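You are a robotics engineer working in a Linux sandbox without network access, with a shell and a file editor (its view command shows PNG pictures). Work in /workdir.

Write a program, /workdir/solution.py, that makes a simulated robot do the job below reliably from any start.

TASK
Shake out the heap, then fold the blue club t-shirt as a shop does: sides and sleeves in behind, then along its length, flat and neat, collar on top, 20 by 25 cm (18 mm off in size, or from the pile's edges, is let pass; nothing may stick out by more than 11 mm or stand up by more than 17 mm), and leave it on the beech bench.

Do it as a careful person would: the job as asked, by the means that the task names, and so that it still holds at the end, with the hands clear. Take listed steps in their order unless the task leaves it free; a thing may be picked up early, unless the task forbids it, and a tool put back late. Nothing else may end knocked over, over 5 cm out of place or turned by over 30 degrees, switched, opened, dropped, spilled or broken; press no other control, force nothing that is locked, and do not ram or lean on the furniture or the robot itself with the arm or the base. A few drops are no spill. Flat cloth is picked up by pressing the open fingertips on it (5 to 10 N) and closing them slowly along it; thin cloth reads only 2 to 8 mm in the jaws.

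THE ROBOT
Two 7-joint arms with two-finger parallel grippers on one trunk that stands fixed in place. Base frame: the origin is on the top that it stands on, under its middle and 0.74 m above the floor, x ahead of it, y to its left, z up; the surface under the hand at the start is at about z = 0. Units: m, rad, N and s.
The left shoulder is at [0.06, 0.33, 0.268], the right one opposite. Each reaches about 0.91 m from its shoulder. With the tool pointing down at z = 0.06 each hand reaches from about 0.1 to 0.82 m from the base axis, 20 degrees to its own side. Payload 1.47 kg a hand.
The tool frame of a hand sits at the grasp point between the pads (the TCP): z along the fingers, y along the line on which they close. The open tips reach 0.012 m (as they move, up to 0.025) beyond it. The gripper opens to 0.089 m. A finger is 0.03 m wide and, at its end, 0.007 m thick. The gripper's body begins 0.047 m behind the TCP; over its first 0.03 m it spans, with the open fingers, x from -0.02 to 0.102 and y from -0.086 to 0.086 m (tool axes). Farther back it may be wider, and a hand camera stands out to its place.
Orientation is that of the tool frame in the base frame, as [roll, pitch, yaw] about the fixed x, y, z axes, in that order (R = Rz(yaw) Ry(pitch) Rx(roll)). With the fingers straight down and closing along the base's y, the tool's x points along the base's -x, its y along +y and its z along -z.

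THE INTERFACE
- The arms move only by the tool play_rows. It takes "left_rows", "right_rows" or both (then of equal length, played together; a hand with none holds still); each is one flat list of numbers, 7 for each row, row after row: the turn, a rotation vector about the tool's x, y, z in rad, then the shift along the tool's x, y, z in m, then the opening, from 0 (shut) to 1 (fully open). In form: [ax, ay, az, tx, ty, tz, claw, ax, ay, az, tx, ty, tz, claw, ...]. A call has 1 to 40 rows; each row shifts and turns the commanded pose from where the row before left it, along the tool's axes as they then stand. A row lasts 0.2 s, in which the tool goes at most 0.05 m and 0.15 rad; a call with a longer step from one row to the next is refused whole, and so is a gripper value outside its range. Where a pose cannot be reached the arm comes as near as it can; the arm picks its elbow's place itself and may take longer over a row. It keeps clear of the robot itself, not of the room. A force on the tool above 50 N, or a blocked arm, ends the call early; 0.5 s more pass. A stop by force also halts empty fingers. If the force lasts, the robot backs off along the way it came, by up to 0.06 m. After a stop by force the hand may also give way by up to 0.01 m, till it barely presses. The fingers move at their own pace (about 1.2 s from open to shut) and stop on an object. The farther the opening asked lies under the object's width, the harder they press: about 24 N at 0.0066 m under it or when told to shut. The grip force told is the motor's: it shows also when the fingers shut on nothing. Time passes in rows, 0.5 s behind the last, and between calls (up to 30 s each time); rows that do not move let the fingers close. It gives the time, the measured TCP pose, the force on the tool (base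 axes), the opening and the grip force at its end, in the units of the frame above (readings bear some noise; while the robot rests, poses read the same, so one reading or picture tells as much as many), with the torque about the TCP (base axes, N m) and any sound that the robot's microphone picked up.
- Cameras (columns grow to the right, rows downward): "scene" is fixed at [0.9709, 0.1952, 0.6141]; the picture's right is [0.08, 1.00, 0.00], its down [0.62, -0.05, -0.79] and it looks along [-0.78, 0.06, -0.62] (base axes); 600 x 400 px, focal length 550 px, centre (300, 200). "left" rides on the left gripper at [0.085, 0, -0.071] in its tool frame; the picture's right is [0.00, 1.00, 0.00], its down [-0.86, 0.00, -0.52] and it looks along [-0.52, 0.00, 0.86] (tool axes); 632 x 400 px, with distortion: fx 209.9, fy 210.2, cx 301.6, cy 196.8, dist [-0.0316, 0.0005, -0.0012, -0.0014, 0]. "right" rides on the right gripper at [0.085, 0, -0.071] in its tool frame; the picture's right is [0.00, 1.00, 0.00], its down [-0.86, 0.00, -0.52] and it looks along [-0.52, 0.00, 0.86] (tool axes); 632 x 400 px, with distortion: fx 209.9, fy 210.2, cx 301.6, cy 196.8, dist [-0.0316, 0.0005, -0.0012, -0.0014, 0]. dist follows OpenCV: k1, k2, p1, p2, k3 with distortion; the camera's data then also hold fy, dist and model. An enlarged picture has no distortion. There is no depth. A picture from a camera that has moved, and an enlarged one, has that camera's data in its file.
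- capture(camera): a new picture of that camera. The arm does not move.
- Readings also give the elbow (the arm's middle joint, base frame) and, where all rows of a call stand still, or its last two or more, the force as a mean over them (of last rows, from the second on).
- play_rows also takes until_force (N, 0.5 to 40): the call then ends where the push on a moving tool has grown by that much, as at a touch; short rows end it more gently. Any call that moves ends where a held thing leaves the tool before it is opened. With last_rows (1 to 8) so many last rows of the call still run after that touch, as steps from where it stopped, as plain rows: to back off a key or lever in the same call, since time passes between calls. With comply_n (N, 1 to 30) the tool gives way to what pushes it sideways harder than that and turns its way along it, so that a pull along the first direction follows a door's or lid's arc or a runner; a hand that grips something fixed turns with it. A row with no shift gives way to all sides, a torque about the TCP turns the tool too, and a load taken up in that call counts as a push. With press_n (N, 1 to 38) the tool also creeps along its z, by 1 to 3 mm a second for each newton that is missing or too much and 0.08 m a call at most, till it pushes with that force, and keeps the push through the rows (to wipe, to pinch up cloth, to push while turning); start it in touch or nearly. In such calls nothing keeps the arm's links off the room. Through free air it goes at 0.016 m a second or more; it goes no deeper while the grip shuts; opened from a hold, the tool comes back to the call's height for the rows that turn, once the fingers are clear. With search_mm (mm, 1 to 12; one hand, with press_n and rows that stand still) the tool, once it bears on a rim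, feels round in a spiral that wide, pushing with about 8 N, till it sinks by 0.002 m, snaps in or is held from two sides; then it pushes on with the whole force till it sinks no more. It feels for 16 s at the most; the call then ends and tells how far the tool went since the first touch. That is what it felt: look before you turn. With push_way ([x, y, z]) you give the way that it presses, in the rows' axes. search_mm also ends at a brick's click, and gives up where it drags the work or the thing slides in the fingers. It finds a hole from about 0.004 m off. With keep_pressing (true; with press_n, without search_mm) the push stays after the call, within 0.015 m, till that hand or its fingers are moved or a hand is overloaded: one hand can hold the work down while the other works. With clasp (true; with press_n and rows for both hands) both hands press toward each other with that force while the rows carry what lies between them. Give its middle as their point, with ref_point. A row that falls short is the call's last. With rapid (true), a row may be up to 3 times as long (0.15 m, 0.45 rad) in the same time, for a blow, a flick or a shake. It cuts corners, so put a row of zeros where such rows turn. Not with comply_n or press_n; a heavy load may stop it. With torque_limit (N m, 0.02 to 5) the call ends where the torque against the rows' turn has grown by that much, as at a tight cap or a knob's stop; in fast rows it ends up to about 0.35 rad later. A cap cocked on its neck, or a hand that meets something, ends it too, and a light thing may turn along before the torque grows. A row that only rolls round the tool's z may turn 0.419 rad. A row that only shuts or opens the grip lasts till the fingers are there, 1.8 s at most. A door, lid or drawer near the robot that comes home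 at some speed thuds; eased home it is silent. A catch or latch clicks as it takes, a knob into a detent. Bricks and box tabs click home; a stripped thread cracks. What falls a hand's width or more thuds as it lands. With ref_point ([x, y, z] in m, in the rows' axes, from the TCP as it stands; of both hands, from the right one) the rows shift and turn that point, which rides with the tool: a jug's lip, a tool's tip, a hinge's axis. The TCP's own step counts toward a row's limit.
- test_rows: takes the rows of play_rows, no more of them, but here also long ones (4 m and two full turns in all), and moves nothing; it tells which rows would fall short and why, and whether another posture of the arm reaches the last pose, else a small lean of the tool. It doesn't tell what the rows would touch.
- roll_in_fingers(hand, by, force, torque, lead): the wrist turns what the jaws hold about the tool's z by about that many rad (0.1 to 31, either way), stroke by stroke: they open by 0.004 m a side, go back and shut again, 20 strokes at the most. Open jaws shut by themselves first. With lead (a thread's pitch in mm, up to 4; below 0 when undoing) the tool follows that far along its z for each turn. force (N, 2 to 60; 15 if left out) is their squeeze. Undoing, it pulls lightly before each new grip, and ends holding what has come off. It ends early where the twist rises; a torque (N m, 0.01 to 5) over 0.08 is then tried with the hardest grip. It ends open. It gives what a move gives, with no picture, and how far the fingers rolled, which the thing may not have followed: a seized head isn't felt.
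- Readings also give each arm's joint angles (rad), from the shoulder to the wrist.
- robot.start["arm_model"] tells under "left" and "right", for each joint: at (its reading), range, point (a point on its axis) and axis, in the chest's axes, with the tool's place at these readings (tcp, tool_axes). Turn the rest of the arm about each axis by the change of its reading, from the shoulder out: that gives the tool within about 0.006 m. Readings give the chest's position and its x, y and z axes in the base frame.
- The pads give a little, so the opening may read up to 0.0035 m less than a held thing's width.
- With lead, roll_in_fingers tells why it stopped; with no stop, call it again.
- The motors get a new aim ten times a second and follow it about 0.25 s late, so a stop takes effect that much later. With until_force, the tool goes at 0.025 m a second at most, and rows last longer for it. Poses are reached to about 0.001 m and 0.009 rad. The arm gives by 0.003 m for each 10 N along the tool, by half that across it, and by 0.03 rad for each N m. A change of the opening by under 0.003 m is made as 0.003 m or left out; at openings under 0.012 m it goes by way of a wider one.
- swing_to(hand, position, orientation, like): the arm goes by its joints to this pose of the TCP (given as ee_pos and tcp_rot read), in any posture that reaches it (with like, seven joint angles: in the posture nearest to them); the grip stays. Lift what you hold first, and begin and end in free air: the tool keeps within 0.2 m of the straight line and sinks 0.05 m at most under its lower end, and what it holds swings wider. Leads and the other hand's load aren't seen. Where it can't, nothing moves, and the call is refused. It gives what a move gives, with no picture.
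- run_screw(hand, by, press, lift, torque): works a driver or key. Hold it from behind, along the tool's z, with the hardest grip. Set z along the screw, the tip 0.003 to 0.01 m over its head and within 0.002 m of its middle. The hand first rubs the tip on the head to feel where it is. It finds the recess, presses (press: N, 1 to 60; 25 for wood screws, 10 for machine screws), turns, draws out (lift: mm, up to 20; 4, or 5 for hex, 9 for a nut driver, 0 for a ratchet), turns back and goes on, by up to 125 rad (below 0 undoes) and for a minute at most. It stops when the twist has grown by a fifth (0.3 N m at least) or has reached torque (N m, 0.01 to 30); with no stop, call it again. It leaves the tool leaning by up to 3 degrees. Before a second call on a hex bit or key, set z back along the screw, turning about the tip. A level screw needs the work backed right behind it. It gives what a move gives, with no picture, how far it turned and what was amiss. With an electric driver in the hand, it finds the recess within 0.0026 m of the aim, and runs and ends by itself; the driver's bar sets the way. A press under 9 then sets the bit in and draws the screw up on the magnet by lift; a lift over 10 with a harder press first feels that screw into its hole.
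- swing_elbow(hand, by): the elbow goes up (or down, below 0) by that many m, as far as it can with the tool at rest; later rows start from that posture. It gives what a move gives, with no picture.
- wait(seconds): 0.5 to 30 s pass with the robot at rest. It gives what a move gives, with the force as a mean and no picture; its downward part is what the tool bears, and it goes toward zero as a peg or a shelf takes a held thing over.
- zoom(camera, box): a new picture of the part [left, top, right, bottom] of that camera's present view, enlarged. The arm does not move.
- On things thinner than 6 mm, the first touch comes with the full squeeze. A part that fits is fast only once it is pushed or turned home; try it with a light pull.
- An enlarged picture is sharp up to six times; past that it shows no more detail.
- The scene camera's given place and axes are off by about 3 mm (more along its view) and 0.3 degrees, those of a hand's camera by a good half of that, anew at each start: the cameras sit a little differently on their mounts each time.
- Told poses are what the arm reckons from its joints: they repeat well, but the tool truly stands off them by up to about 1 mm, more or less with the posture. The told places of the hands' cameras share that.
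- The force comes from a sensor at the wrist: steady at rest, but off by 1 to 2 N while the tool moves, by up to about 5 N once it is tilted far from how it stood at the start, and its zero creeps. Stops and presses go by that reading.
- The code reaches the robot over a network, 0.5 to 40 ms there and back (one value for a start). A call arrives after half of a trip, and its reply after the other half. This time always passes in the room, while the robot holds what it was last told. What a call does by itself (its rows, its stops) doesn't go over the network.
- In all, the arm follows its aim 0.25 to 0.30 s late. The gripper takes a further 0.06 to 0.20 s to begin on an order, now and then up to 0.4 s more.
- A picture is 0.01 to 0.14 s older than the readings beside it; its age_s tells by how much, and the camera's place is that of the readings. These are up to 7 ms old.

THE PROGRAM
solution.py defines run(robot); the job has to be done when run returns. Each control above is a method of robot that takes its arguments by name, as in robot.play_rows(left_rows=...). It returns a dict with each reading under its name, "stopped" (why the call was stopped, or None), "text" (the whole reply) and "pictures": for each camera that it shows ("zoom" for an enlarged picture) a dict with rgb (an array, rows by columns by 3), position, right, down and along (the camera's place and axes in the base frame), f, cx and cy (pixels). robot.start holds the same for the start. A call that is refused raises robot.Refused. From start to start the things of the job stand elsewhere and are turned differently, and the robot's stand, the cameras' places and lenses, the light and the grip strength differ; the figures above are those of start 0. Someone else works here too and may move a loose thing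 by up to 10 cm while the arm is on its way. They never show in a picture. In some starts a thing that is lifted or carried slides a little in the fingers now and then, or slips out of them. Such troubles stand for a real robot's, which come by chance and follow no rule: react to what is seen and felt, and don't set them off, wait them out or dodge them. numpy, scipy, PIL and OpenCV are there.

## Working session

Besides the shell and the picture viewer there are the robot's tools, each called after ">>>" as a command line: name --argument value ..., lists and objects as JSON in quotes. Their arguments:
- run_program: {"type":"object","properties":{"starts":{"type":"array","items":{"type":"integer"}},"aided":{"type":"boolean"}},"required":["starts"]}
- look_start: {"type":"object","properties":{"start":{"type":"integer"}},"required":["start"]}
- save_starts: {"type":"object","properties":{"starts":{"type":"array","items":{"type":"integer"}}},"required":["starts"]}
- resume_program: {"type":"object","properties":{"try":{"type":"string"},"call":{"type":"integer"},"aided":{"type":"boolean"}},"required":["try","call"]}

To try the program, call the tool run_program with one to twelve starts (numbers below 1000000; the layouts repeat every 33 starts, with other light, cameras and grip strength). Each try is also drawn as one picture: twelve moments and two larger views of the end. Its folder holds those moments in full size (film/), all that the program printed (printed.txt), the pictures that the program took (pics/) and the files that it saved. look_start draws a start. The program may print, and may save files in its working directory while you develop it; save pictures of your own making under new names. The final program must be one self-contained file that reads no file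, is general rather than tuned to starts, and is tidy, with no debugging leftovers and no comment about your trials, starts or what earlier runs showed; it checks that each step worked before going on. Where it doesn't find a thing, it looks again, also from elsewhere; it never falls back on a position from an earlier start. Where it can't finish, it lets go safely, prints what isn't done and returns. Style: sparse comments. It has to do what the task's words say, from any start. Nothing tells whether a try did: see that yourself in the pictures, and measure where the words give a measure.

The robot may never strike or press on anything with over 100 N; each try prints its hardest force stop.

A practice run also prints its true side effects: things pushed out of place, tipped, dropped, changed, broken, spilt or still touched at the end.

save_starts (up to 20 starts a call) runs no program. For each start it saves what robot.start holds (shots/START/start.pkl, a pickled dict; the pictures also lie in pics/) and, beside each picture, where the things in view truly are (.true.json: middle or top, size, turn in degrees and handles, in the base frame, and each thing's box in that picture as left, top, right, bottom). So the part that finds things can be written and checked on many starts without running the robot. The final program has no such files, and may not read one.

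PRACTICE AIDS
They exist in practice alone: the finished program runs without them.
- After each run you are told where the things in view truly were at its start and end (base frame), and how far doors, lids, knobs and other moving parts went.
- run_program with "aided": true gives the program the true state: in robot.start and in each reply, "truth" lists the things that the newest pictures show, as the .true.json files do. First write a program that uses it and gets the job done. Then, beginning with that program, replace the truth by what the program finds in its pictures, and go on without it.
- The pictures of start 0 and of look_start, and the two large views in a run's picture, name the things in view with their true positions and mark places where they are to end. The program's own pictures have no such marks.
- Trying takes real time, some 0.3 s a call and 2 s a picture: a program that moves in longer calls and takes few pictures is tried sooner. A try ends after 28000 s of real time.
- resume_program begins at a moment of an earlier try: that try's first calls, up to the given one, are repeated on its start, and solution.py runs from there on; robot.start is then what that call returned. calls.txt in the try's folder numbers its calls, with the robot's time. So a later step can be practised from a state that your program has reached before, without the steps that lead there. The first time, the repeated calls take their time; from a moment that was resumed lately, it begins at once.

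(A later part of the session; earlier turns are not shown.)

>>> run_program --starts '[2,3,6,10,19,26,32,0,9,13,4,7]' --aided true

```text
start 2: the program ran to its end; ended at 297 s after 189 calls; force stops 0; side effects: none; picture: runs/024_start2/film.png
truly, at the start (base frame, m): beech bench top [0.009, -0.153, 0.0], turned -45.0 degrees; blue club t-shirt middle [0.197, 0.035, 0.032], its own corners (two of the hem, then the upper outer ends) [[0.245, 0.079, 0.002], [0.189, 0.028, 0.001], [0.078, 0.024, 0.001], [0.176, 0.116, 0.001]], the middle of its top edge [0.082, 0.065, 0.003], 18% lying open
truly, at the end (base frame, m): beech bench top [0.009, -0.153, 0.0], turned -45.0 degrees; blue club t-shirt middle [0.197, 0.035, 0.032], its own corners (two of the hem, then the upper outer ends) [[0.245, 0.079, 0.002], [0.189, 0.028, 0.001], [0.078, 0.024, 0.001], [0.176, 0.116, 0.001]], the middle of its top edge [0.082, 0.065, 0.003], 18% lying open

start 3: the program ran to its end; ended at 246 s after 157 calls; force stops 0; side effects: none; picture: runs/024_start3/film.png
truly, at the start (base frame, m): beech bench top [0.009, -0.153, 0.0], turned -45.0 degrees; blue club t-shirt middle [0.18, 0.05, 0.032], its own corners (two of the hem, then the upper outer ends) [[0.153, 0.108, 0.002], [0.184, 0.039, 0.001], [0.153, -0.068, 0.001], [0.096, 0.054, 0.001]], the middle of its top edge [0.116, -0.051, 0.003], 18% lying open
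truly, at the end (base frame, m): beech bench top [0.009, -0.153, 0.0], turned -45.0 degrees; blue club t-shirt middle [0.18, 0.05, 0.032], its own corners (two of the hem, then the upper outer ends) [[0.153, 0.108, 0.002], [0.184, 0.039, 0.001], [0.153, -0.068, 0.001], [0.096, 0.054, 0.001]], the middle of its top edge [0.116, -0.051, 0.003], 18% lying open

start 6: the program ran to its end; ended at 272 s after 172 calls; force stops 0; side effects: none; picture: runs/024_start6/film.png
truly, at the start (base frame, m): blue club t-shirt middle [0.19, 0.015, 0.032], its own corners (two of the hem, then the upper outer ends) [[0.248, -0.013, 0.002], [0.18, 0.02, 0.001], [0.136, 0.122, 0.001], [0.258, 0.065, 0.001]], the middle of its top edge [0.175, 0.133, 0.003], 18% lying open
truly, at the end (base frame, m): beech bench top [0.009, -0.153, 0.0], turned -45.0 degrees; blue club t-shirt middle [0.19, 0.015, 0.032], its own corners (two of the hem, then the upper outer ends) [[0.248, -0.013, 0.002], [0.18, 0.02, 0.001], [0.136, 0.122, 0.001], [0.258, 0.065, 0.001]], the middle of its top edge [0.175, 0.133, 0.003], 18% lying open

start 10: the program ran to its end; ended at 272 s after 166 calls; force stops 0; side effects: none; picture: runs/024_start10/film.png
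truly, at the start (base frame, m): blue club t-shirt middle [0.172, 0.031, 0.03], its own corners (two of the hem, then the upper outer ends) [[0.097, 0.058, 0.002], [0.159, 0.003, 0.005], [0.153, -0.053, 0.001], [0.125, 0.124, 0.001]], the middle of its top edge [0.268, -0.002, 0.009], 18% lying open
truly, at the end (base frame, m): blue club t-shirt middle [0.172, 0.031, 0.03], its own corners (two of the hem, then the upper outer ends) [[0.097, 0.058, 0.002], [0.159, 0.003, 0.005], [0.153, -0.053, 0.001], [0.125, 0.124, 0.001]], the middle of its top edge [0.268, -0.002, 0.009], 18% lying open

start 19: the program ran to its end; ended at 211 s after 131 calls; force stops 0; side effects: none; picture: runs/024_start19/film.png
truly, at the start (base frame, m): blue club t-shirt middle [0.184, 0.035, 0.03], its own corners (two of the hem, then the upper outer ends) [[0.257, 0.068, 0.002], [0.174, 0.064, 0.005], [0.139, 0.109, 0.001], [0.283, 0.0, 0.001]], the middle of its top edge [0.092, -0.008, 0.009], 18% lying open; shirt tub middle [0.358, -0.465, 0.043], turned 63.0 degrees
truly, at the end (base frame, m): beech bench top [0.009, -0.153, 0.0], turned -45.0 degrees; blue club t-shirt middle [0.184, 0.035, 0.03], its own corners (two of the hem, then the upper outer ends) [[0.257, 0.068, 0.002], [0.174, 0.064, 0.005], [0.139, 0.109, 0.001], [0.283, 0.0, 0.001]], the middle of its top edge [0.092, -0.008, 0.009], 18% lying open

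start 26: the program ran to its end; ended at 302 s after 186 calls; force stops 0; side effects: none; picture: runs/024_start26/film.png
truly, at the start (base frame, m): beech bench top [0.009, -0.153, 0.0], turned -45.0 degrees; blue club t-shirt middle [0.173, 0.034, 0.03], its own corners (two of the hem, then the upper outer ends) [[0.124, 0.098, 0.002], [0.148, 0.018, 0.005], [0.112, -0.026, 0.001], [0.184, 0.138, 0.001]], the middle of its top edge [0.236, -0.045, 0.009], 18% lying open
truly, at the end (base frame, m): beech bench top [0.009, -0.153, 0.0], turned -45.0 degrees; blue club t-shirt middle [0.173, 0.034, 0.03], its own corners (two of the hem, then the upper outer ends) [[0.124, 0.098, 0.002], [0.148, 0.018, 0.005], [0.112, -0.026, 0.001], [0.184, 0.138, 0.001]], the middle of its top edge [0.236, -0.045, 0.009], 18% lying open

start 32: the program ran to its end; ended at 233 s after 145 calls; force stops 0; side effects: none; picture: runs/024_start32/film.png
truly, at the start (base frame, m): beech bench top [0.009, -0.153, 0.0], turned -45.0 degrees; blue club t-shirt middle [0.173, 0.028, 0.03], its own corners (two of the hem, then the upper outer ends) [[0.093, 0.022, 0.002], [0.172, -0.003, 0.005], [0.19, -0.057, 0.001], [0.091, 0.094, 0.001]], the middle of its top edge [0.273, 0.037, 0.009], 18% lying open
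truly, at the end (base frame, m): beech bench top [0.009, -0.153, 0.0], turned -45.0 degrees; blue club t-shirt middle [0.173, 0.028, 0.03], its own corners (two of the hem, then the upper outer ends) [[0.093, 0.022, 0.002], [0.172, -0.003, 0.005], [0.19, -0.057, 0.001], [0.091, 0.094, 0.001]], the middle of its top edge [0.273, 0.037, 0.009], 18% lying open

start 0: the program ran to its end; ended at 275 s after 183 calls; force stops 0; side effects: none; picture: runs/024_start0/film.png
truly, at the start (base frame, m): beech bench top [0.248, 0.235, 0.0], turned -90.0 degrees; blue club t-shirt middle [0.516, 0.24, 0.032], its own corners (two of the hem, then the upper outer ends) [[0.579, 0.253, 0.002], [0.505, 0.238, 0.001], [0.408, 0.292, 0.001], [0.54, 0.32, 0.001]], the middle of its top edge [0.433, 0.324, 0.003], 18% lying open; landing pad middle [0.293, 0.663, 0.024], its own corners [[0.285, 0.669, 0.001], [0.367, 0.575, 0.01], [0.304, 0.612, 0.09], [0.189, 0.777, 0.001]], 19% lying open; shirt tub middle [0.375, -0.159, 0.043], turned -25.0 degrees
truly, at the end (base frame, m): beech bench top [0.248, 0.235, 0.0], turned -90.0 degrees; blue club t-shirt middle [0.516, 0.24, 0.032], its own corners (two of the hem, then the upper outer ends) [[0.579, 0.253, 0.002], [0.505, 0.238, 0.001], [0.408, 0.292, 0.001], [0.54, 0.32, 0.001]], the middle of its top edge [0.433, 0.324, 0.003], 18% lying open

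start 9: the program ran to its end; ended at 234 s after 139 calls; force stops 0; side effects: none; picture: runs/024_start9/film.png
truly, at the start (base frame, m): beech bench top [0.248, 0.235, 0.0], turned -90.0 degrees; blue club t-shirt middle [0.496, 0.238, 0.03], its own corners (two of the hem, then the upper outer ends) [[0.453, 0.171, 0.002], [0.52, 0.22, 0.005], [0.574, 0.201, 0.001], [0.395, 0.213, 0.001]], the middle of its top edge [0.549, 0.324, 0.009], 17% lying open; shirt tub middle [0.331, -0.162, 0.043], turned -26.0 degrees; landing pad middle [0.293, 0.663, 0.024], its own corners [[0.285, 0.669, 0.001], [0.367, 0.575, 0.01], [0.304, 0.612, 0.09], [0.189, 0.777, 0.001]], 19% lying open
truly, at the end (base frame, m): beech bench top [0.248, 0.235, 0.0], turned -90.0 degrees; blue club t-shirt middle [0.496, 0.238, 0.03], its own corners (two of the hem, then the upper outer ends) [[0.453, 0.171, 0.002], [0.52, 0.22, 0.005], [0.574, 0.201, 0.001], [0.395, 0.213, 0.001]], the middle of its top edge [0.549, 0.324, 0.009], 17% lying open

start 13: the program ran to its end; ended at 263 s after 170 calls; force stops 0; side effects: none; picture: runs/024_start13/film.png
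truly, at the start (base frame, m): beech bench top [0.248, 0.235, 0.0], turned -90.0 degrees; blue club t-shirt middle [0.498, 0.238, 0.03], its own corners (two of the hem, then the upper outer ends) [[0.466, 0.164, 0.002], [0.524, 0.224, 0.005], [0.58, 0.214, 0.001], [0.402, 0.196, 0.001]], the middle of its top edge [0.535, 0.332, 0.009], 18% lying open; shirt tub middle [0.297, -0.211, 0.043], turned 8.0 degrees; landing pad middle [0.293, 0.663, 0.024], its own corners [[0.285, 0.669, 0.001], [0.367, 0.575, 0.01], [0.304, 0.612, 0.09], [0.189, 0.777, 0.001]], 19% lying open
truly, at the end (base frame, m): beech bench top [0.248, 0.235, 0.0], turned -90.0 degrees; blue club t-shirt middle [0.498, 0.238, 0.03], its own corners (two of the hem, then the upper outer ends) [[0.466, 0.164, 0.002], [0.524, 0.224, 0.005], [0.58, 0.214, 0.001], [0.402, 0.196, 0.001]], the middle of its top edge [0.535, 0.332, 0.009], 18% lying open

start 4: the program ran to its end; ended at 172 s after 97 calls; force stops 0; side effects: none; picture: runs/024_start4/film.png
truly, at the start (base frame, m): beech bench top [0.352, -0.135, 0.0], turned 90.0 degrees; blue club t-shirt middle [0.109, -0.144, 0.03], its own corners (two of the hem, then the upper outer ends) [[0.188, -0.154, 0.002], [0.115, -0.114, 0.005], [0.109, -0.058, 0.001], [0.175, -0.225, 0.001]], the middle of its top edge [0.008, -0.132, 0.009], 17% lying open; landing pad middle [0.308, -0.563, 0.024], its own corners [[0.316, -0.569, 0.001], [0.233, -0.475, 0.01], [0.296, -0.512, 0.09], [0.411, -0.677, 0.001]], 19% lying open; shirt tub middle [0.368, 0.285, 0.043], turned 155.0 degrees
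truly, at the end (base frame, m): beech bench top [0.352, -0.135, 0.0], turned 90.0 degrees; blue club t-shirt middle [0.109, -0.144, 0.03], its own corners (two of the hem, then the upper outer ends) [[0.188, -0.154, 0.002], [0.115, -0.114, 0.005], [0.109, -0.058, 0.001], [0.175, -0.225, 0.001]], the middle of its top edge [0.008, -0.132, 0.009], 17% lying open; shirt tub middle [0.368, 0.285, 0.043], turned 155.0 degrees; landing pad middle [0.308, -0.563, 0.024], its own corners [[0.316, -0.569, 0.001], [0.233, -0.475, 0.01], [0.296, -0.512, 0.09], [0.411, -0.677, 0.001]], 19% lying open

start 7: the program ran to its end; ended at 269 s after 170 calls; force stops 0; side effects: none; picture: runs/024_start7/film.png
truly, at the start (base frame, m): beech bench top [0.352, -0.135, 0.0], turned 90.0 degrees; blue club t-shirt middle [0.098, -0.151, 0.03], its own corners (two of the hem, then the upper outer ends) [[0.035, -0.199, 0.002], [0.114, -0.176, 0.005], [0.159, -0.212, 0.001], [-0.006, -0.14, 0.001]], the middle of its top edge [0.177, -0.088, 0.009], 18% lying open; landing pad middle [0.308, -0.563, 0.024], its own corners [[0.316, -0.569, 0.001], [0.233, -0.475, 0.01], [0.296, -0.512, 0.09], [0.411, -0.677, 0.001]], 19% lying open; shirt tub middle [0.454, 0.258, 0.043], turned -174.0 degrees
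truly, at the end (base frame, m): beech bench top [0.352, -0.135, 0.0], turned 90.0 degrees; blue club t-shirt middle [0.098, -0.151, 0.03], its own corners (two of the hem, then the upper outer ends) [[0.035, -0.199, 0.002], [0.114, -0.176, 0.005], [0.159, -0.212, 0.001], [-0.006, -0.14, 0.001]], the middle of its top edge [0.177, -0.088, 0.009], 18% lying open
```

```bash
cd /workdir; for s in 2 3 6 10 19 26 32 0 9 13 4 7; do echo "== $s"; grep -E "PROBE|TUB|slide|RESTORED|TROUBLE|SITES" runs/024_start$s/log.txt | sed -e 's/^\[[0-9]*\] *//' | cut -c1-170; done
```

```text
== 2
TUB 0.45523903 [0.224, -0.508] 64.0
SITES {('left', 1): 0.373, ('left', -1): 0.479, ('right', -1): 0.791, ('right', 1): 0.572}
slide -0.509 right [0.347, -0.513, 0.061, 1.117, 0.0, 0.0, 0.6] [0.273, -0.635, 0.061, 1.117, 0.0, 0.0, 0.0]
TUB 0.3571259 [0.152, -0.632] 64.0
SITES {('left', 1): 0.304, ('left', -1): 0.282, ('right', -1): 0.45, ('right', 1): 0.494}
PROBE ('left', -1) 0.282 [0.445, -0.12] [-0.914, -0.407] 4 True [[(0.09, True)], [(0.11, True), (0.14, True)]]
PROBE ('left', -1) 0.31 [0.46, -0.09] [-0.866, -0.5] 4 True [[(0.07, True)], [(0.11, True), (0.14, True)]]
PROBE ('left', 1) 0.304 [0.22, -0.255] [0.914, 0.407] 2 True [[(0.09, True)], [(0.27, False), (0.28, False)]]
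PROBE ('left', 1) 0.315 [0.265, -0.27] [0.669, 0.743] 4 True [[(0.07, True), (0.45, False)], [(0.19, True), (0.45, False)]]
TUB 0.3559826 [0.152, -0.632] 64.0
slide 0.028 right [0.275, -0.637, 0.061, 1.117, 0.0, 0.0, 0.6] [0.348, -0.515, 0.061, 1.117, 0.0, 0.0, 0.0]
TUB 0.4544862 [0.232, -0.508] 64.0
TUB 0.4574079 [0.232, -0.508] 64.0
RESTORED True
== 3
TUB 0.38479662 [0.32, -0.488] 40.0
SITES {('left', 1): 0.614, ('left', -1): 0.995, ('right', -1): 0.842, ('right', 1): 0.701}
slide -0.62 right [0.433, -0.393, 0.061, 2.269, 0.0, 0.0, 0.6] [0.293, -0.595, 0.061, 2.269, 0.0, 0.0, 0.0]
TUB 0.2669635 [0.164, -0.652] 26.0
SITES {('left', 1): 0.334, ('left', -1): 0.299, ('right', -1): 0.441, ('right', 1): 0.506}
PROBE ('left', -1) 0.299 [0.445, -0.105] [-0.866, -0.5] 4 False [[(0.1, True)], [(0.11, True), (0.14, True)]]
PROBE ('left', -1) 0.326 [0.445, -0.06] [-0.809, -0.588] 2 False [[(0.08, True)], [(0.08, True), (0.14, True)]]
PROBE ('left', 1) 0.334 [0.22, -0.255] [0.914, 0.407] 2 True [[(0.1, True)], [(0.27, False), (0.28, False)]]
PROBE ('left', 1) 0.347 [0.22, -0.285] [0.866, 0.5] 2 True [[(0.05, True)], [(0.31, False), (0.47, False)]]
TUB 0.27916402 [0.164, -0.652] 26.0
slide 0.086 right [0.297, -0.587, 0.061, 2.025, 0.0, 0.0, 0.6] [0.448, -0.43, 0.061, 2.025, 0.0, 0.0, 0.0]
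TUB 0.39910585 [0.32, -0.492] 26.0
TUB 0.40012777 [0.32, -0.492] 26.0
RESTORED True
== 6
TUB 0.32545558 [0.288, -0.548] 52.0
SITES {('left', 1): 0.399, ('left', -1): 0.463, ('right', -1): 0.771, ('right', 1): 0.603}
slide -0.604 right [0.419, -0.462, 0.061, 2.478, 0.0, 0.0, 0.6] [0.311, -0.604, 0.061, 2.478, 0.0, 0.0, 0.0]
TUB 0.24901617 [0.16, -0.624] 26.0
SITES {('left', 1): 0.347, ('left', -1): 0.306, ('right', -1): 0.461, ('right', 1): 0.522}
PROBE ('left', -1) 0.306 [0.445, -0.105] [-0.866, -0.5] 4 False [[(0.1, True)], [(0.11, True), (0.14, True)]]
PROBE ('left', -1) 0.328 [0.445, -0.06] [-0.809, -0.588] 2 False [[(0.08, True)], [(0.08, True), (0.14, True)]]
PROBE ('left', 1) 0.347 [0.22, -0.285] [0.866, 0.5] 2 True [[(0.05, True)], [(0.31, False), (0.47, False)]]
PROBE ('left', 1) 0.352 [0.25, -0.27] [0.669, 0.743] 4 True [[(0.07, True), (0.43, False)], [(0.2, True), (0.5, False)]]
TUB 0.24950284 [0.16, -0.624] 26.0
slide 0.083 right [0.293, -0.559, 0.061, 2.025, 0.0, 0.0, 0.6] [0.418, -0.49, 0.061, 2.025, 0.0, 0.0, 0.0]
TUB 0.32615268 [0.288, -0.552] 26.0
TUB 0.3248917 [0.288, -0.552] 26.0
RESTORED True
== 10
TUB 0.45673728 [0.332, -0.432] 42.0
SITES {('left', 1): 0.941, ('left', -1): 1.409, ('right', -1): 1.182, ('right', 1): 1.106}
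slide -0.63 right [0.442, -0.333, 0.061, 2.304, 0.0, 0.0, 0.6] [0.29, -0.606, 0.061, 2.304, 0.0, 0.0, 0.0]
TUB 0.27067518 [0.156, -0.66] 24.0
SITES {('left', 1): 0.408, ('left', -1): 0.334, ('right', -1): 0.461, ('right', 1): 0.522}
PROBE ('left', -1) 0.334 [0.445, -0.12] [-0.914, -0.407] 4 True [[(0.1, True)], [(0.11, True), (0.14, True)]]
PROBE ('left', -1) 0.343 [0.445, -0.06] [-0.809, -0.588] 2 False [[(0.08, True)], [(0.08, True), (0.14, True)]]
PROBE ('left', 1) 0.408 [0.22, -0.255] [0.914, 0.407] 2 True [[(0.1, True)], [(0.27, False), (0.28, False)]]
PROBE ('left', 1) 0.409 [0.235, -0.225] [0.866, 0.5] 4 True [[(0.16, True)], [(0.17, True), (0.17, True)]]
TUB 0.26726407 [0.156, -0.66] 24.0
slide 0.036 right [0.291, -0.6, 0.061, 1.99, 0.0, 0.0, 0.6] [0.465, -0.375, 0.061, 1.99, 0.0, 0.0, 0.0]
TUB 0.44227132 [0.332, -0.436] 24.0
TUB 0.4439044 [0.332, -0.436] 24.0
RESTORED True
== 19
TUB 0.3863427 [0.36, -0.464] 64.0
SITES {('left', 1): 0.762, ('left', -1): 1.239, ('right', -1): 1.016, ('right', 1): 0.952}
slide -0.617 right [0.47, -0.353, 0.061, 2.688, 0.0, 0.0, 0.6] [0.29, -0.564, 0.061, 2.688, 0.0, 0.0, 0.0]
TUB 0.32966548 [0.18, -0.672] 64.0
SITES {('left', 1): 0.353, ('left', -1): 0.307, ('right', -1): 0.461, ('right', 1): 0.525}
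PROBE ('left', -1) 0.307 [0.445, -0.135] [-0.914, -0.407] 4 True [[(0.1, True)], [(0.15, True), (0.16, False)]]
TROUBLE stopped (left hand): the arm was blocked (arm near the other arm); the commanded pose is now the measured one
PROBE ('left', 1) 0.353 [0.22, -0.255] [0.914, 0.407] 2 True [[(0.1, True)], [(0.27, False), (0.28, False)]]
PROBE ('left', 1) 0.363 [0.19, -0.27] [0.951, 0.309] 0 False [[(0.03, True)], [(0.47, False), (0.52, False)]]
TUB 0.3262164 [0.18, -0.672] 64.0
slide 0.022 right [0.29, -0.561, 0.061, 2.688, 0.0, 0.0, 0.6] [0.47, -0.354, 0.061, 2.688, 0.0, 0.0, 0.0]
TUB 0.39205265 [0.36, -0.464] 64.0
TUB 0.3917438 [0.36, -0.464] 64.0
RESTORED True
== 26
TUB 0.39195162 [0.392, -0.432] 24.0
SITES {('left', 1): 1.092, ('left', -1): 1.108, ('right', -1): 1.155, ('right', 1): 1.281}
slide -0.642 right [0.527, -0.372, 0.061, 1.99, 0.0, 0.0, 0.6] [0.315, -0.615, 0.061, 1.99, 0.0, 0.0, 0.0]
TUB 0.30451 [0.18, -0.672] 24.0
SITES {('left', 1): 0.33, ('left', -1): 0.299, ('right', -1): 0.461, ('right', 1): 0.517}
PROBE ('left', -1) 0.299 [0.445, -0.105] [-0.866, -0.5] 4 False [[(0.1, True)], [(0.11, True), (0.14, True)]]
PROBE ('left', -1) 0.328 [0.445, -0.06] [-0.809, -0.588] 2 True [[(0.08, True)], [(0.08, True), (0.14, True)]]
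PROBE ('left', 1) 0.33 [0.22, -0.255] [0.914, 0.407] 2 True [[(0.1, True)], [(0.27, False), (0.28, False)]]
PROBE ('left', 1) 0.36 [0.25, -0.255] [0.669, 0.743] 4 True [[(0.07, True), (0.43, False)], [(0.21, True), (0.43, False)]]
TUB 0.2953567 [0.18, -0.672] 24.0
slide 0.036 right [0.315, -0.612, 0.061, 1.99, 0.0, 0.0, 0.6] [0.525, -0.375, 0.061, 1.99, 0.0, 0.0, 0.0]
TUB 0.39236552 [0.392, -0.432] 24.0
TUB 0.3976968 [0.392, -0.432] 24.0
RESTORED True
== 32
TUB 0.36826223 [0.368, -0.46] 44.0
SITES {('left', 1): 0.784, ('left', -1): 1.098, ('right', -1): 0.915, ('right', 1): 1.152}
slide -0.662 right [0.474, -0.357, 0.061, 2.339, 0.0, 0.0, 0.6] [0.286, -0.602, 0.061, 2.339, 0.0, 0.0, 0.0]
TUB 0.25133893 [0.18, -0.704] 44.0
SITES {('left', 1): 0.298, ('left', -1): 0.292, ('right', -1): 0.461, ('right', 1): 0.522}
PROBE ('left', -1) 0.292 [0.445, -0.135] [-0.914, -0.407] 4 True [[(0.1, True)], [(0.15, True), (0.16, False)]]
PROBE ('left', -1) 0.306 [0.445, -0.105] [-0.866, -0.5] 4 True [[(0.1, True)], [(0.11, True), (0.14, True)]]
PROBE ('left', 1) 0.298 [0.205, -0.27] [0.914, 0.407] 1 True [[(0.05, True)], [(0.33, False), (0.41, False)]]
PROBE ('left', 1) 0.341 [0.205, -0.3] [0.914, 0.407] 2 True [[(0.02, True)], [(0.47, False), (0.61, False)]]
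TUB 0.25236672 [0.18, -0.704] 44.0
slide 0.086 right [0.286, -0.601, 0.061, 2.339, 0.0, 0.0, 0.6] [0.481, -0.362, 0.061, 2.339, 0.0, 0.0, 0.0]
TUB 0.34223723 [0.376, -0.464] 44.0
TUB 0.33770213 [0.376, -0.464] 44.0
RESTORED True
== 0
TUB 0.46789217 [0.372, -0.16] 156.0
SITES {('left', 1): 0.48, ('left', -1): 0.438, ('right', -1): 0.226, ('right', 1): 0.264}
slide -0.084 left [0.418, -0.057, 0.061, 2.723, 0.0, 0.0, 0.6] [0.346, -0.137, 0.061, 2.723, 0.0, 0.0, 0.0]
TUB 0.33279252 [0.312, -0.244] 158.0
SITES {('left', 1): 0.209, ('left', -1): 0.152, ('right', -1): 0.079, ('right', 1): 0.042}
PROBE ('right', 1) 0.042 [0.325, 0.195] [1.0, 0.0] 2 True [[(0.0, True)], [(0.05, True), (0.39, False)]]
PROBE ('right', 1) 0.093 [0.295, 0.21] [0.951, -0.309] 2 True [[(0.0, True)], [(0.13, True), (0.23, False)]]
PROBE ('right', -1) 0.079 [0.625, 0.15] [-0.995, 0.105] 4 True [[(0.0, True)], [(0.11, True), (0.33, False)]]
PROBE ('right', -1) 0.107 [0.595, 0.135] [-0.978, 0.208] 4 True [[(0.0, True), (0.47, False)], [(0.14, True), (0.29, False)]]
TUB 0.34626448 [0.312, -0.248] 158.0
slide 0.058 left [0.354, -0.143, 0.061, 2.758, 0.0, 0.0, 0.6] [0.417, -0.06, 0.061, 2.758, 0.0, 0.0, 0.0]
TUB 0.45914388 [0.368, -0.168] 158.0
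TUB 0.46322381 [0.372, -0.168] 158.0
RESTORED True
== 9
TUB 0.5421198 [0.332, -0.168] 154.0
SITES {('left', 1): 0.518, ('left', -1): 0.458, ('right', -1): 0.193, ('right', 1): 0.223}
slide -0.044 left [0.465, -0.233, 0.061, 1.117, 0.0, 0.0, 0.6] [0.313, -0.245, 0.061, 1.117, 0.0, 0.0, 0.0]
TUB 0.5404216 [0.332, -0.168] 154.0
SITES {('left', 1): 0.518, ('left', -1): 0.458, ('right', -1): 0.193, ('right', 1): 0.223}
slide -0.044 left [0.465, -0.233, 0.061, 1.117, 0.0, 0.0, 0.6] [0.313, -0.245, 0.061, 1.117, 0.0, 0.0, 0.0]
TUB 0.5469502 [0.332, -0.168] 154.0
SITES {('left', 1): 0.518, ('left', -1): 0.458, ('right', -1): 0.193, ('right', 1): 0.223}
slide -0.044 left [0.465, -0.233, 0.061, 1.117, 0.0, 0.0, 0.6] [0.313, -0.245, 0.061, 1.117, 0.0, 0.0, 0.0]
TUB 0.5480062 [0.332, -0.168] 154.0
SITES {('left', 1): 0.518, ('left', -1): 0.458, ('right', -1): 0.193, ('right', 1): 0.223}
PROBE ('right', -1) 0.193 [0.64, 0.225] [-1.0, 0.0] 4 True [[(0.0, True)], [(0.2, False)]]
PROBE ('right', -1) 0.205 [0.61, 0.24] [-1.0, 0.0] 4 True [[(0.01, True)], [(0.19, False)]]
PROBE ('right', 1) 0.223 [0.385, -0.0] [0.309, 0.951] 0 False [[(0.02, True), (0.35, False)], [(0.07, True)]]
PROBE ('right', 1) 0.249 [0.385, 0.03] [0.309, 0.951] 4 False [[(0.02, True), (0.45, False)], [(0.06, True)]]
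TUB 0.54584765 [0.332, -0.168] 154.0
RESTORED True
== 13
TUB 0.3722194 [0.3, -0.212] 8.0
SITES {('left', 1): 0.207, ('left', -1): 0.31, ('right', -1): 0.153, ('right', 1): 0.088}
slide -0.056 left [0.447, -0.191, 0.061, 1.71, 0.0, 0.0, 0.6] [0.432, -0.249, 0.061, 1.71, 0.0, 0.0, 0.0]
TUB 0.29605478 [0.288, -0.272] 8.0
SITES {('left', 1): 0.059, ('left', -1): 0.236, ('right', -1): 0.06, ('right', 1): 0.029}
PROBE ('right', 1) 0.029 [0.385, -0.09] [0.208, 0.978] 2 True [[(0.0, True), (0.13, True)], [(0.02, True)]]
PROBE ('right', 1) 0.034 [0.325, 0.165] [0.995, -0.105] 2 True [[(0.0, True)], [(0.05, True), (0.21, False)]]
PROBE ('left', 1) 0.059 [0.43, 0.195] [-0.0, -1.0] 4 True [[(0.01, True), (0.03, True)], [(0.03, True)]]
PROBE ('left', 1) 0.076 [0.385, 0.21] [0.208, -0.978] 4 True [[(0.01, True), (0.04, True)], [(0.06, True)]]
TUB 0.29926234 [0.288, -0.272] 8.0
slide 0.02 left [0.435, -0.251, 0.061, 1.71, 0.0, 0.0, 0.6] [0.447, -0.189, 0.061, 1.71, 0.0, 0.0, 0.0]
TUB 0.37884676 [0.3, -0.208] 8.0
TUB 0.38217264 [0.3, -0.208] 8.0
RESTORED True
== 4
TUB 0.532873 [0.368, 0.284] 156.0
SITES {('left', 1): 0.027, ('left', -1): 0.072, ('right', -1): 0.217, ('right', 1): 0.038}
PROBE ('left', 1) 0.027 [0.415, 0.105] [0.105, -0.995] 4 True [[(0.0, True), (0.09, True)], [(0.01, True)]]
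PROBE ('left', 1) 0.037 [0.445, 0.09] [-0.0, -1.0] 2 True [[(0.0, True), (0.11, True)], [(0.01, True)]]
PROBE ('right', 1) 0.038 [0.445, -0.165] [0.0, 1.0] 4 True [[(0.01, True), (0.04, True)], [(0.02, True)]]
PROBE ('right', 1) 0.041 [0.415, -0.165] [0.105, 0.995] 4 True [[(0.01, True), (0.03, True)], [(0.02, True)]]
RESTORED True
== 7
TUB 0.5112164 [0.456, 0.256] 6.0
SITES {('left', 1): 0.081, ('left', -1): 0.1, ('right', -1): 0.16, ('right', 1): 0.121}
slide -0.389 left [0.468, 0.144, 0.061, 0.105, 0.0, 0.0, 0.6] [0.627, 0.263, 0.061, 0.105, 0.0, 0.0, 0.0]
TUB 0.22052823 [0.616, 0.376] 6.0
SITES {('left', 1): 0.011, ('left', -1): 0.04, ('right', -1): 0.045, ('right', 1): 0.039}
PROBE ('left', 1) 0.011 [0.445, 0.12] [-0.0, -1.0] 4 True [[(0.0, True), (0.08, True)], [(0.01, True)]]
PROBE ('left', 1) 0.021 [0.415, 0.105] [0.105, -0.995] 4 True [[(0.0, True), (0.09, True)], [(0.01, True)]]
PROBE ('right', 1) 0.039 [0.37, -0.135] [0.208, 0.978] 4 True [[(0.0, True), (0.12, True)], [(0.03, True)]]
PROBE ('right', 1) 0.04 [0.415, -0.165] [0.105, 0.995] 4 True [[(0.01, True), (0.03, True)], [(0.02, True)]]
TUB 0.2254855 [0.616, 0.376] 6.0
slide 0.061 left [0.628, 0.264, 0.061, 0.105, 0.0, 0.0, 0.6] [0.462, 0.143, 0.061, 0.105, 0.0, 0.0, 0.0]
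TUB 0.50020176 [0.452, 0.256] 6.0
TUB 0.5105213 [0.452, 0.256] 6.0
RESTORED True
```

```bash
cd /workdir && for s in 3 6 9; do echo "== $s"; grep -A16 -m1 -E "  slide" runs/024_start$s/log.txt | cut -c1-250; done; echo; grep -A12 -m1 "  slide" runs/015_start3/log.txt | cut -c1-250; grep -B8 -A4 TROUBLE runs/024_start19/log.txt | cut -c1-330
```

```text
== 3
[79]   slide -0.62 right [0.433, -0.393, 0.061, 2.269, 0.0, 0.0, 0.6] [0.293, -0.595, 0.061, 2.269, 0.0, 0.0, 0.0]
[91]    swing 28.6 l [0.283, 0.612, 0.33, 0.904, -0.005, -0.002, 0.999] [-0.9, -0.4, -0.0, 2.1, -0.0, 1.5, 0.0] 
[95]    swing 31.4 r [0.504, -0.322, 0.16, 2.271, -0.004, -0.001, 0.999] [-0.1, -0.0, 0.1, 2.2, 0.0, 1.0, -2.3] 
[97]    play 32.8 1 {} r [0.504, -0.322, 0.16] 0.053 [0.0, 0.0, 0.1] [-0.1, -0.0, 0.1, 2.2, 0.0, 1.0, -2.3] 0.1 
[100]   tub check 0.20814265 0.14636624 [0.008, 0.056]
[102]    play 34.5 3 {} r [0.433, -0.392, 0.11] 0.053 [0.4, 0.2, -0.4] [-0.1, -0.2, -0.0, 2.5, 0.0, 0.8, -2.4] 0.06 
[105]    play 37.0 5 {'until_force': 5} r [0.434, -0.393, 0.062] 0.053 [0.2, 0.1, 0.0] [-0.1, -0.1, -0.0, 2.6, -0.0, 0.6, -2.4] 0.1 
[106]    play 38.3 1 {} r [0.433, -0.394, 0.06] 0.003 [0.1, -0.5, 0.3] [-0.1, -0.0, -0.0, 2.6, -0.0, 0.6, -2.4] 0.1 
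[111]    play 40.8 10 {} r [0.292, -0.594, 0.061] 0.003 [0.7, -0.3, -0.1] [-0.4, -0.1, -0.4, 2.6, -0.1, 0.6, -2.8] 0.06 
[115]    play 43.6 7 {} r [0.193, -0.593, 0.16] 0.053 [-0.2, -0.1, -0.2] [-0.5, -0.5, -0.5, 2.5, -0.2, 1.2, -2.9] -0.04 
[118]    swing 45.9 l [0.299, 0.15, 0.48, 0.0, 0.281, 0.002, 0.999] [0.6, -0.6, 0.1, 1.8, -0.1, 1.7, 0.7] 
[125]    swing 50.6 r [0.3, -0.15, 0.48, -0.004, 0.279, 0.0, 0.6] [0.6, -0.6, 0.1, 1.8, -0.1, 1.7, 0.7] 
[126]    play 51.9 1 {} r [0.3, -0.15, 0.48] 0.089 [0.2, 0.5, -0.1] [0.6, -0.6, 0.1, 1.8, -0.1, 1.7, 0.7] -0.05 
[131]    swing 53.2 l [0.42, 0.27, 0.48, -0.004, 0.447, -0.003, 0.999] [0.2, -0.6, -0.0, 2.0, -0.1, 1.4, 0.2] 
[133]    swing 54.4 r [0.42, -0.27, 0.48, 0.0, 0.447, 0.002, 1.0] [0.2, -0.6, -0.0, 2.0, -0.1, 1.4, 0.2] 
[138]    swing 56.6 l [0.28, 0.59, 0.46, 0.499, 0.104, 0.153, 0.999] [-0.9, -0.5, 0.0, 1.8, 0.0, 1.6, -0.4] 
[141]    swing 58.6 r [0.28, -0.59, 0.46, -0.499, 0.103, -0.148, 1.0] [-0.9, -0.5, 0.0, 1.8, 0.0, 1.7, -0.4] 
== 6
[65]   slide -0.604 right [0.419, -0.462, 0.061, 2.478, 0.0, 0.0, 0.6] [0.311, -0.604, 0.061, 2.478, 0.0, 0.0, 0.0]
[72]    swing 27.9 l [0.283, 0.611, 0.33, 0.904, -0.003, -0.004, 0.998] [-0.9, -0.4, -0.0, 2.1, -0.0, 1.5, 0.0] 
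[75]    swing 30.9 r [0.418, -0.362, 0.16, 2.48, -0.001, -0.001, 0.998] [0.5, -0.4, -0.6, 2.5, -0.2, 1.0, -2.4] 
[76]    play 32.4 1 {} r [0.418, -0.362, 0.16] 0.053 [0.0, -0.3, 0.1] [0.5, -0.4, -0.6, 2.5, -0.2, 1.0, -2.4] 0.01 
[81]   tub check 0.25520384 0.1987898 [0.004, 0.06]
[82]    play 34.4 3 {} r [0.419, -0.462, 0.11] 0.053 [0.3, -0.1, 0.1] [0.4, -0.2, -0.8, 2.5, -0.2, 0.8, -2.7] 0.05 
[85]    play 36.9 5 {'until_force': 5} r [0.418, -0.462, 0.061] 0.053 [0.4, -0.2, 0.1] [0.5, -0.1, -0.8, 2.6, -0.1, 0.6, -2.8] 0.09 
[87]    play 38.1 1 {} r [0.419, -0.462, 0.061] 0.003 [-0.4, 0.3, -0.1] [0.5, -0.1, -0.8, 2.5, -0.1, 0.6, -2.8] 0.09 
[91]    play 40.4 8 {} r [0.311, -0.606, 0.061] 0.003 [-0.4, -0.4, -0.3] [0.2, -0.1, -1.0, 2.6, -0.2, 0.6, -2.7] 0.06 
[94]    play 43.3 7 {} r [0.24, -0.535, 0.161] 0.054 [0.3, -0.1, 0.4] [-0.0, -0.6, -0.7, 2.5, -0.3, 1.3, -2.5] -0.07 
[99]    swing 45.8 l [0.3, 0.15, 0.48, -0.001, 0.281, 0.003, 0.998] [0.6, -0.6, 0.1, 1.8, -0.1, 1.7, 0.7] 
[104]    swing 50.1 r [0.3, -0.15, 0.481, 0.0, 0.279, 0.001, 0.6] [0.6, -0.6, 0.1, 1.8, -0.1, 1.7, 0.7] 
[105]    play 51.4 1 {} r [0.3, -0.15, 0.481] 0.088 [0.3, 0.0, -0.1] [0.6, -0.6, 0.1, 1.8, -0.1, 1.7, 0.7] -0.05 
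[109]    swing 52.7 l [0.42, 0.27, 0.48, 0.002, 0.447, -0.001, 0.998] [0.2, -0.6, 0.0, 2.0, -0.1, 1.4, 0.2] 
[111]    swing 53.9 r [0.42, -0.27, 0.48, 0.0, 0.444, 0.002, 1.0] [0.2, -0.6, 0.0, 2.0, -0.1, 1.4, 0.2] 
[116]    swing 56.0 l [0.279, 0.59, 0.46, 0.503, 0.099, 0.152, 0.998] [-0.9, -0.5, 0.0, 1.8, 0.0, 1.7, -0.4] 
[119]    swing 58.2 r [0.279, -0.59, 0.46, -0.503, 0.098, -0.153, 1.0] [-0.9, -0.5, 0.0, 1.8, 0.0, 1.7, -0.4] 
== 9
[67]   slide -0.044 left [0.465, -0.233, 0.061, 1.117, 0.0, 0.0, 0.6] [0.313, -0.245, 0.061, 1.117, 0.0, 0.0, 0.0]
[78]    swing 26.2 r [0.284, -0.612, 0.33, -0.903, -0.001, 0.004, 0.998] [-0.9, -0.4, -0.0, 2.1, -0.0, 1.5, 0.0] 
[82]    swing 28.9 l [0.564, -0.233, 0.16, -2.031, 0.231, -0.255, 0.998] [0.8, 0.8, 0.0, 1.1, -0.0, 0.9, -1.2] 
[83]    play 30.4 1 {} l [0.565, -0.233, 0.16] 0.053 [-0.2, -0.1, 0.0] [0.8, 0.8, 0.0, 1.1, -0.0, 0.9, -1.2] 0.23 
[87]   tub check 0.2669608 0.15980327 [-0.34, 0.168]
[91]    swing 33.8 l [0.3, 0.151, 0.48, -0.0, 0.278, -0.001, 0.6] [0.6, -0.6, 0.1, 1.8, -0.1, 1.7, 0.7] 
[95]    swing 36.2 r [0.3, -0.149, 0.48, 0.003, 0.283, -0.001, 0.998] [0.6, -0.6, 0.1, 1.8, -0.1, 1.7, 0.7] 
[96]    play 37.5 1 {} l [0.3, 0.15, 0.48] 0.089 [0.4, 0.2, 0.4] [0.6, -0.6, 0.1, 1.8, -0.1, 1.7, 0.7] -0.05 
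[100]    swing 38.7 l [0.42, 0.271, 0.479, 0.001, 0.448, -0.003, 1.0] [0.2, -0.6, -0.0, 2.0, -0.1, 1.4, 0.2] 
[102]    swing 40.1 r [0.42, -0.27, 0.48, 0.0, 0.45, 0.002, 0.998] [0.2, -0.6, -0.0, 2.0, -0.1, 1.4, 0.2] 
[107]    swing 42.1 l [0.279, 0.59, 0.46, 0.499, 0.104, 0.149, 1.0] [-0.9, -0.5, 0.0, 1.8, 0.0, 1.7, -0.4] 
[110]    swing 44.3 r [0.28, -0.591, 0.459, -0.499, 0.103, -0.15, 0.998] [-0.9, -0.5, 0.0, 1.8, 0.0, 1.6, -0.4] 
[114] TUB 0.5404216 [0.332, -0.168] 154.0
[153] SITES {('left', 1): 0.518, ('left', -1): 0.458, ('right', -1): 0.193, ('right', 1): 0.223}
[153]   slide -0.044 left [0.465, -0.233, 0.061, 1.117, 0.0, 0.0, 0.6] [0.313, -0.245, 0.061, 1.117, 0.0, 0.0, 0.0]
[161]    swing 57.8 r [0.284, -0.612, 0.33, -0.899, 0.001, 0.001, 0.998] [-0.9, -0.4, -0.0, 2.1, -0.0, 1.5, 0.0] 
[164]    swing 61.2 l [0.566, -0.231, 0.161, -2.024, 0.23, -0.254, 1.0] [0.8, 0.8, 0.0, 1.1, -0.0, 0.9, -1.2] 

[46]   slide -0.62 right [0.433, -0.393, 0.061, 2.269, 0.0, 0.0, 0.6] [0.293, -0.595, 0.061, 2.269, 0.0, 0.0, 0.0]
[54]    swing 23.7 l [0.284, 0.612, 0.33, 0.901, 0.0, -0.005, 0.999] [-0.9, -0.4, -0.0, 2.1, -0.0, 1.5, 0.0] 
[57]    swing 25.8 r [0.433, -0.393, 0.16, -0.873, -0.003, -0.002, 0.999] [-0.2, -0.3, 0.1, 2.4, 0.0, 1.0, 0.7] 
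[59]    play 27.1 1 {} r [0.433, -0.393, 0.16] 0.053 [0.3, 0.1, -0.2] [-0.2, -0.3, 0.1, 2.4, 0.0, 1.0, 0.7] 0.04 
[63]   tub check 0.40020263 0.40020263 [0.0, -0.004]
[65]    play 28.7 2 {} r [0.433, -0.392, 0.11] 0.053 [0.1, 0.4, 0.0] [-0.2, -0.2, 0.1, 2.5, 0.0, 0.8, 0.7] 0.07 
[68]    play 31.2 5 {'until_force': 5} r [0.434, -0.393, 0.061] 0.053 [0.1, 0.1, -0.2] [-0.2, -0.1, 0.1, 2.6, 0.0, 0.6, 0.7] 0.1 
[70]    play 32.4 1 {} r [0.433, -0.393, 0.061] 0.003 [-0.1, -0.4, -0.2] [-0.2, -0.1, 0.1, 2.6, 0.0, 0.6, 0.7] 0.1 
[75]    play 35.0 10 {} r [0.294, -0.596, 0.061] 0.003 [0.5, 0.2, -0.4] [-0.5, -0.1, -0.3, 2.6, -0.1, 0.6, 0.1] 0.06 
[77]    play 37.1 4 {} r [0.294, -0.595, 0.16] 0.053 [0.1, 0.1, -0.1] [-0.6, -0.4, -0.3, 2.5, -0.1, 1.0, 0.1] 0.01 
[81]    swing 39.4 l [0.3, 0.149, 0.48, 0.0, 0.278, 0.002, 0.999] [0.6, -0.6, 0.1, 1.8, -0.1, 1.7, 0.7] 
[84]    swing 41.5 r [0.299, -0.15, 0.48, 0.002, 0.281, -0.001, 0.6] [0.6, -0.6, 0.1, 1.8, -0.1, 1.7, 0.7] 
[85]    play 42.9 1 {} r [0.3, -0.15, 0.48] 0.089 [0.4, 0.6, -0.1] [0.6, -0.6, 0.1, 1.8, -0.1, 1.7, 0.7] -0.05 
[225]    swing 98.8 r [0.408, -0.42, 0.33, -0.246, 0.003, 0.005, 0.337] [-0.2, -0.4, -0.0, 2.1, 0.0, 1.5, -0.0] 
[227]    play 100.5 1 {} l [0.409, 0.419, 0.33] 0.088 [0.0, 0.0, 0.2] [-0.2, -0.4, -0.0, 2.1, -0.0, 1.5, 0.0] -0.0 r [0.408, -0.419, 0.33] 0.088 [0.1, -0.2, -0.2] [-0.2, -0.4, -0.0, 2.1, -0.0, 1.5, 0.0] -0.0 
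[230]    swing 103.2 l [0.44, 0.062, 0.161, 0.417, -0.002, 0.001, 1.0] [0.5, 0.0, 0.1, 2.1, -0.0, 1.0, 1.0] 
[234]    swing 106.5 r [0.127, -0.072, 0.16, 3.564, -0.064, -0.249, 1.0] [1.5, -0.4, -0.1, 2.5, -0.0, 1.3, -2.2] 
[236]    play 108.0 1 {} l [0.44, 0.062, 0.161] 0.03 [-0.4, 0.0, 0.0] [0.5, 0.0, 0.1, 2.1, -0.0, 1.0, 1.0] 0.11 r [0.127, -0.072, 0.16] 0.03 [0.2, -0.1, -0.6] [1.5, -0.4, -0.1, 2.5, -0.0, 1.3, -2.2] 0.06 
[238]    test: left hand would fall short: row 10 (row 10: the arm is stretched; short by 0.014 m and 0.052 rad; no clear posture reaches the last pose from here; it does with the tool turned by [-0.244, -0.105, 0.0] rad about the base axes)
[238] PROBE ('left', -1) 0.307 [0.445, -0.135] [-0.914, -0.407] 4 True [[(0.1, True)], [(0.15, True), (0.16, False)]]
[240]    swing 109.9 l [0.294, -0.044, 0.382, 0.107, 0.111, -0.112, 0.337] [1.3, -0.2, -0.2, 1.8, -0.1, 1.4, 1.2] stopped (left hand): the arm was blocked (arm near the other arm); the commanded pose is now the measured one
[240] TROUBLE stopped (left hand): the arm was blocked (arm near the other arm); the commanded pose is now the measured one
[242]    play 112.3 7 {} l [0.366, 0.027, 0.449] 0.044 [-0.2, 0.1, 0.2] [1.1, -0.0, -0.3, 1.3, -0.0, 1.8, 0.9] 0.09 r [0.126, -0.172, 0.235] 0.044 [0.0, -0.1, -1.4] [1.4, -0.5, -0.2, 2.4, -0.0, 1.8, -2.3] 0.05 
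[248]    swing 116.5 l [0.535, 0.122, 0.392, 0.417, -0.004, -0.001, 0.5] [0.4, 0.2, -0.0, 1.2, 0.0, 1.7, 0.8] 
[251]    swing 119.6 r [0.711, -0.273, 0.391, 0.418, 0.327, 0.031, 0.5] [0.1, 0.4, -0.0, 1.1, 0.0, 1.3, -0.3] 
[253]    play 121.9 1 {} l [0.535, 0.121, 0.391] 0.0 [-0.1, 0.1, 0.2] [0.4, 0.2, -0.0, 1.2, 0.0, 1.7, 0.8] 0.16 r [0.711, -0.273, 0.391] 0.0 [-0.1, -0.1, 0.9] [0.1, 0.4, -0.0, 1.1, 0.0, 1.3, -0.3] 0.22 
```

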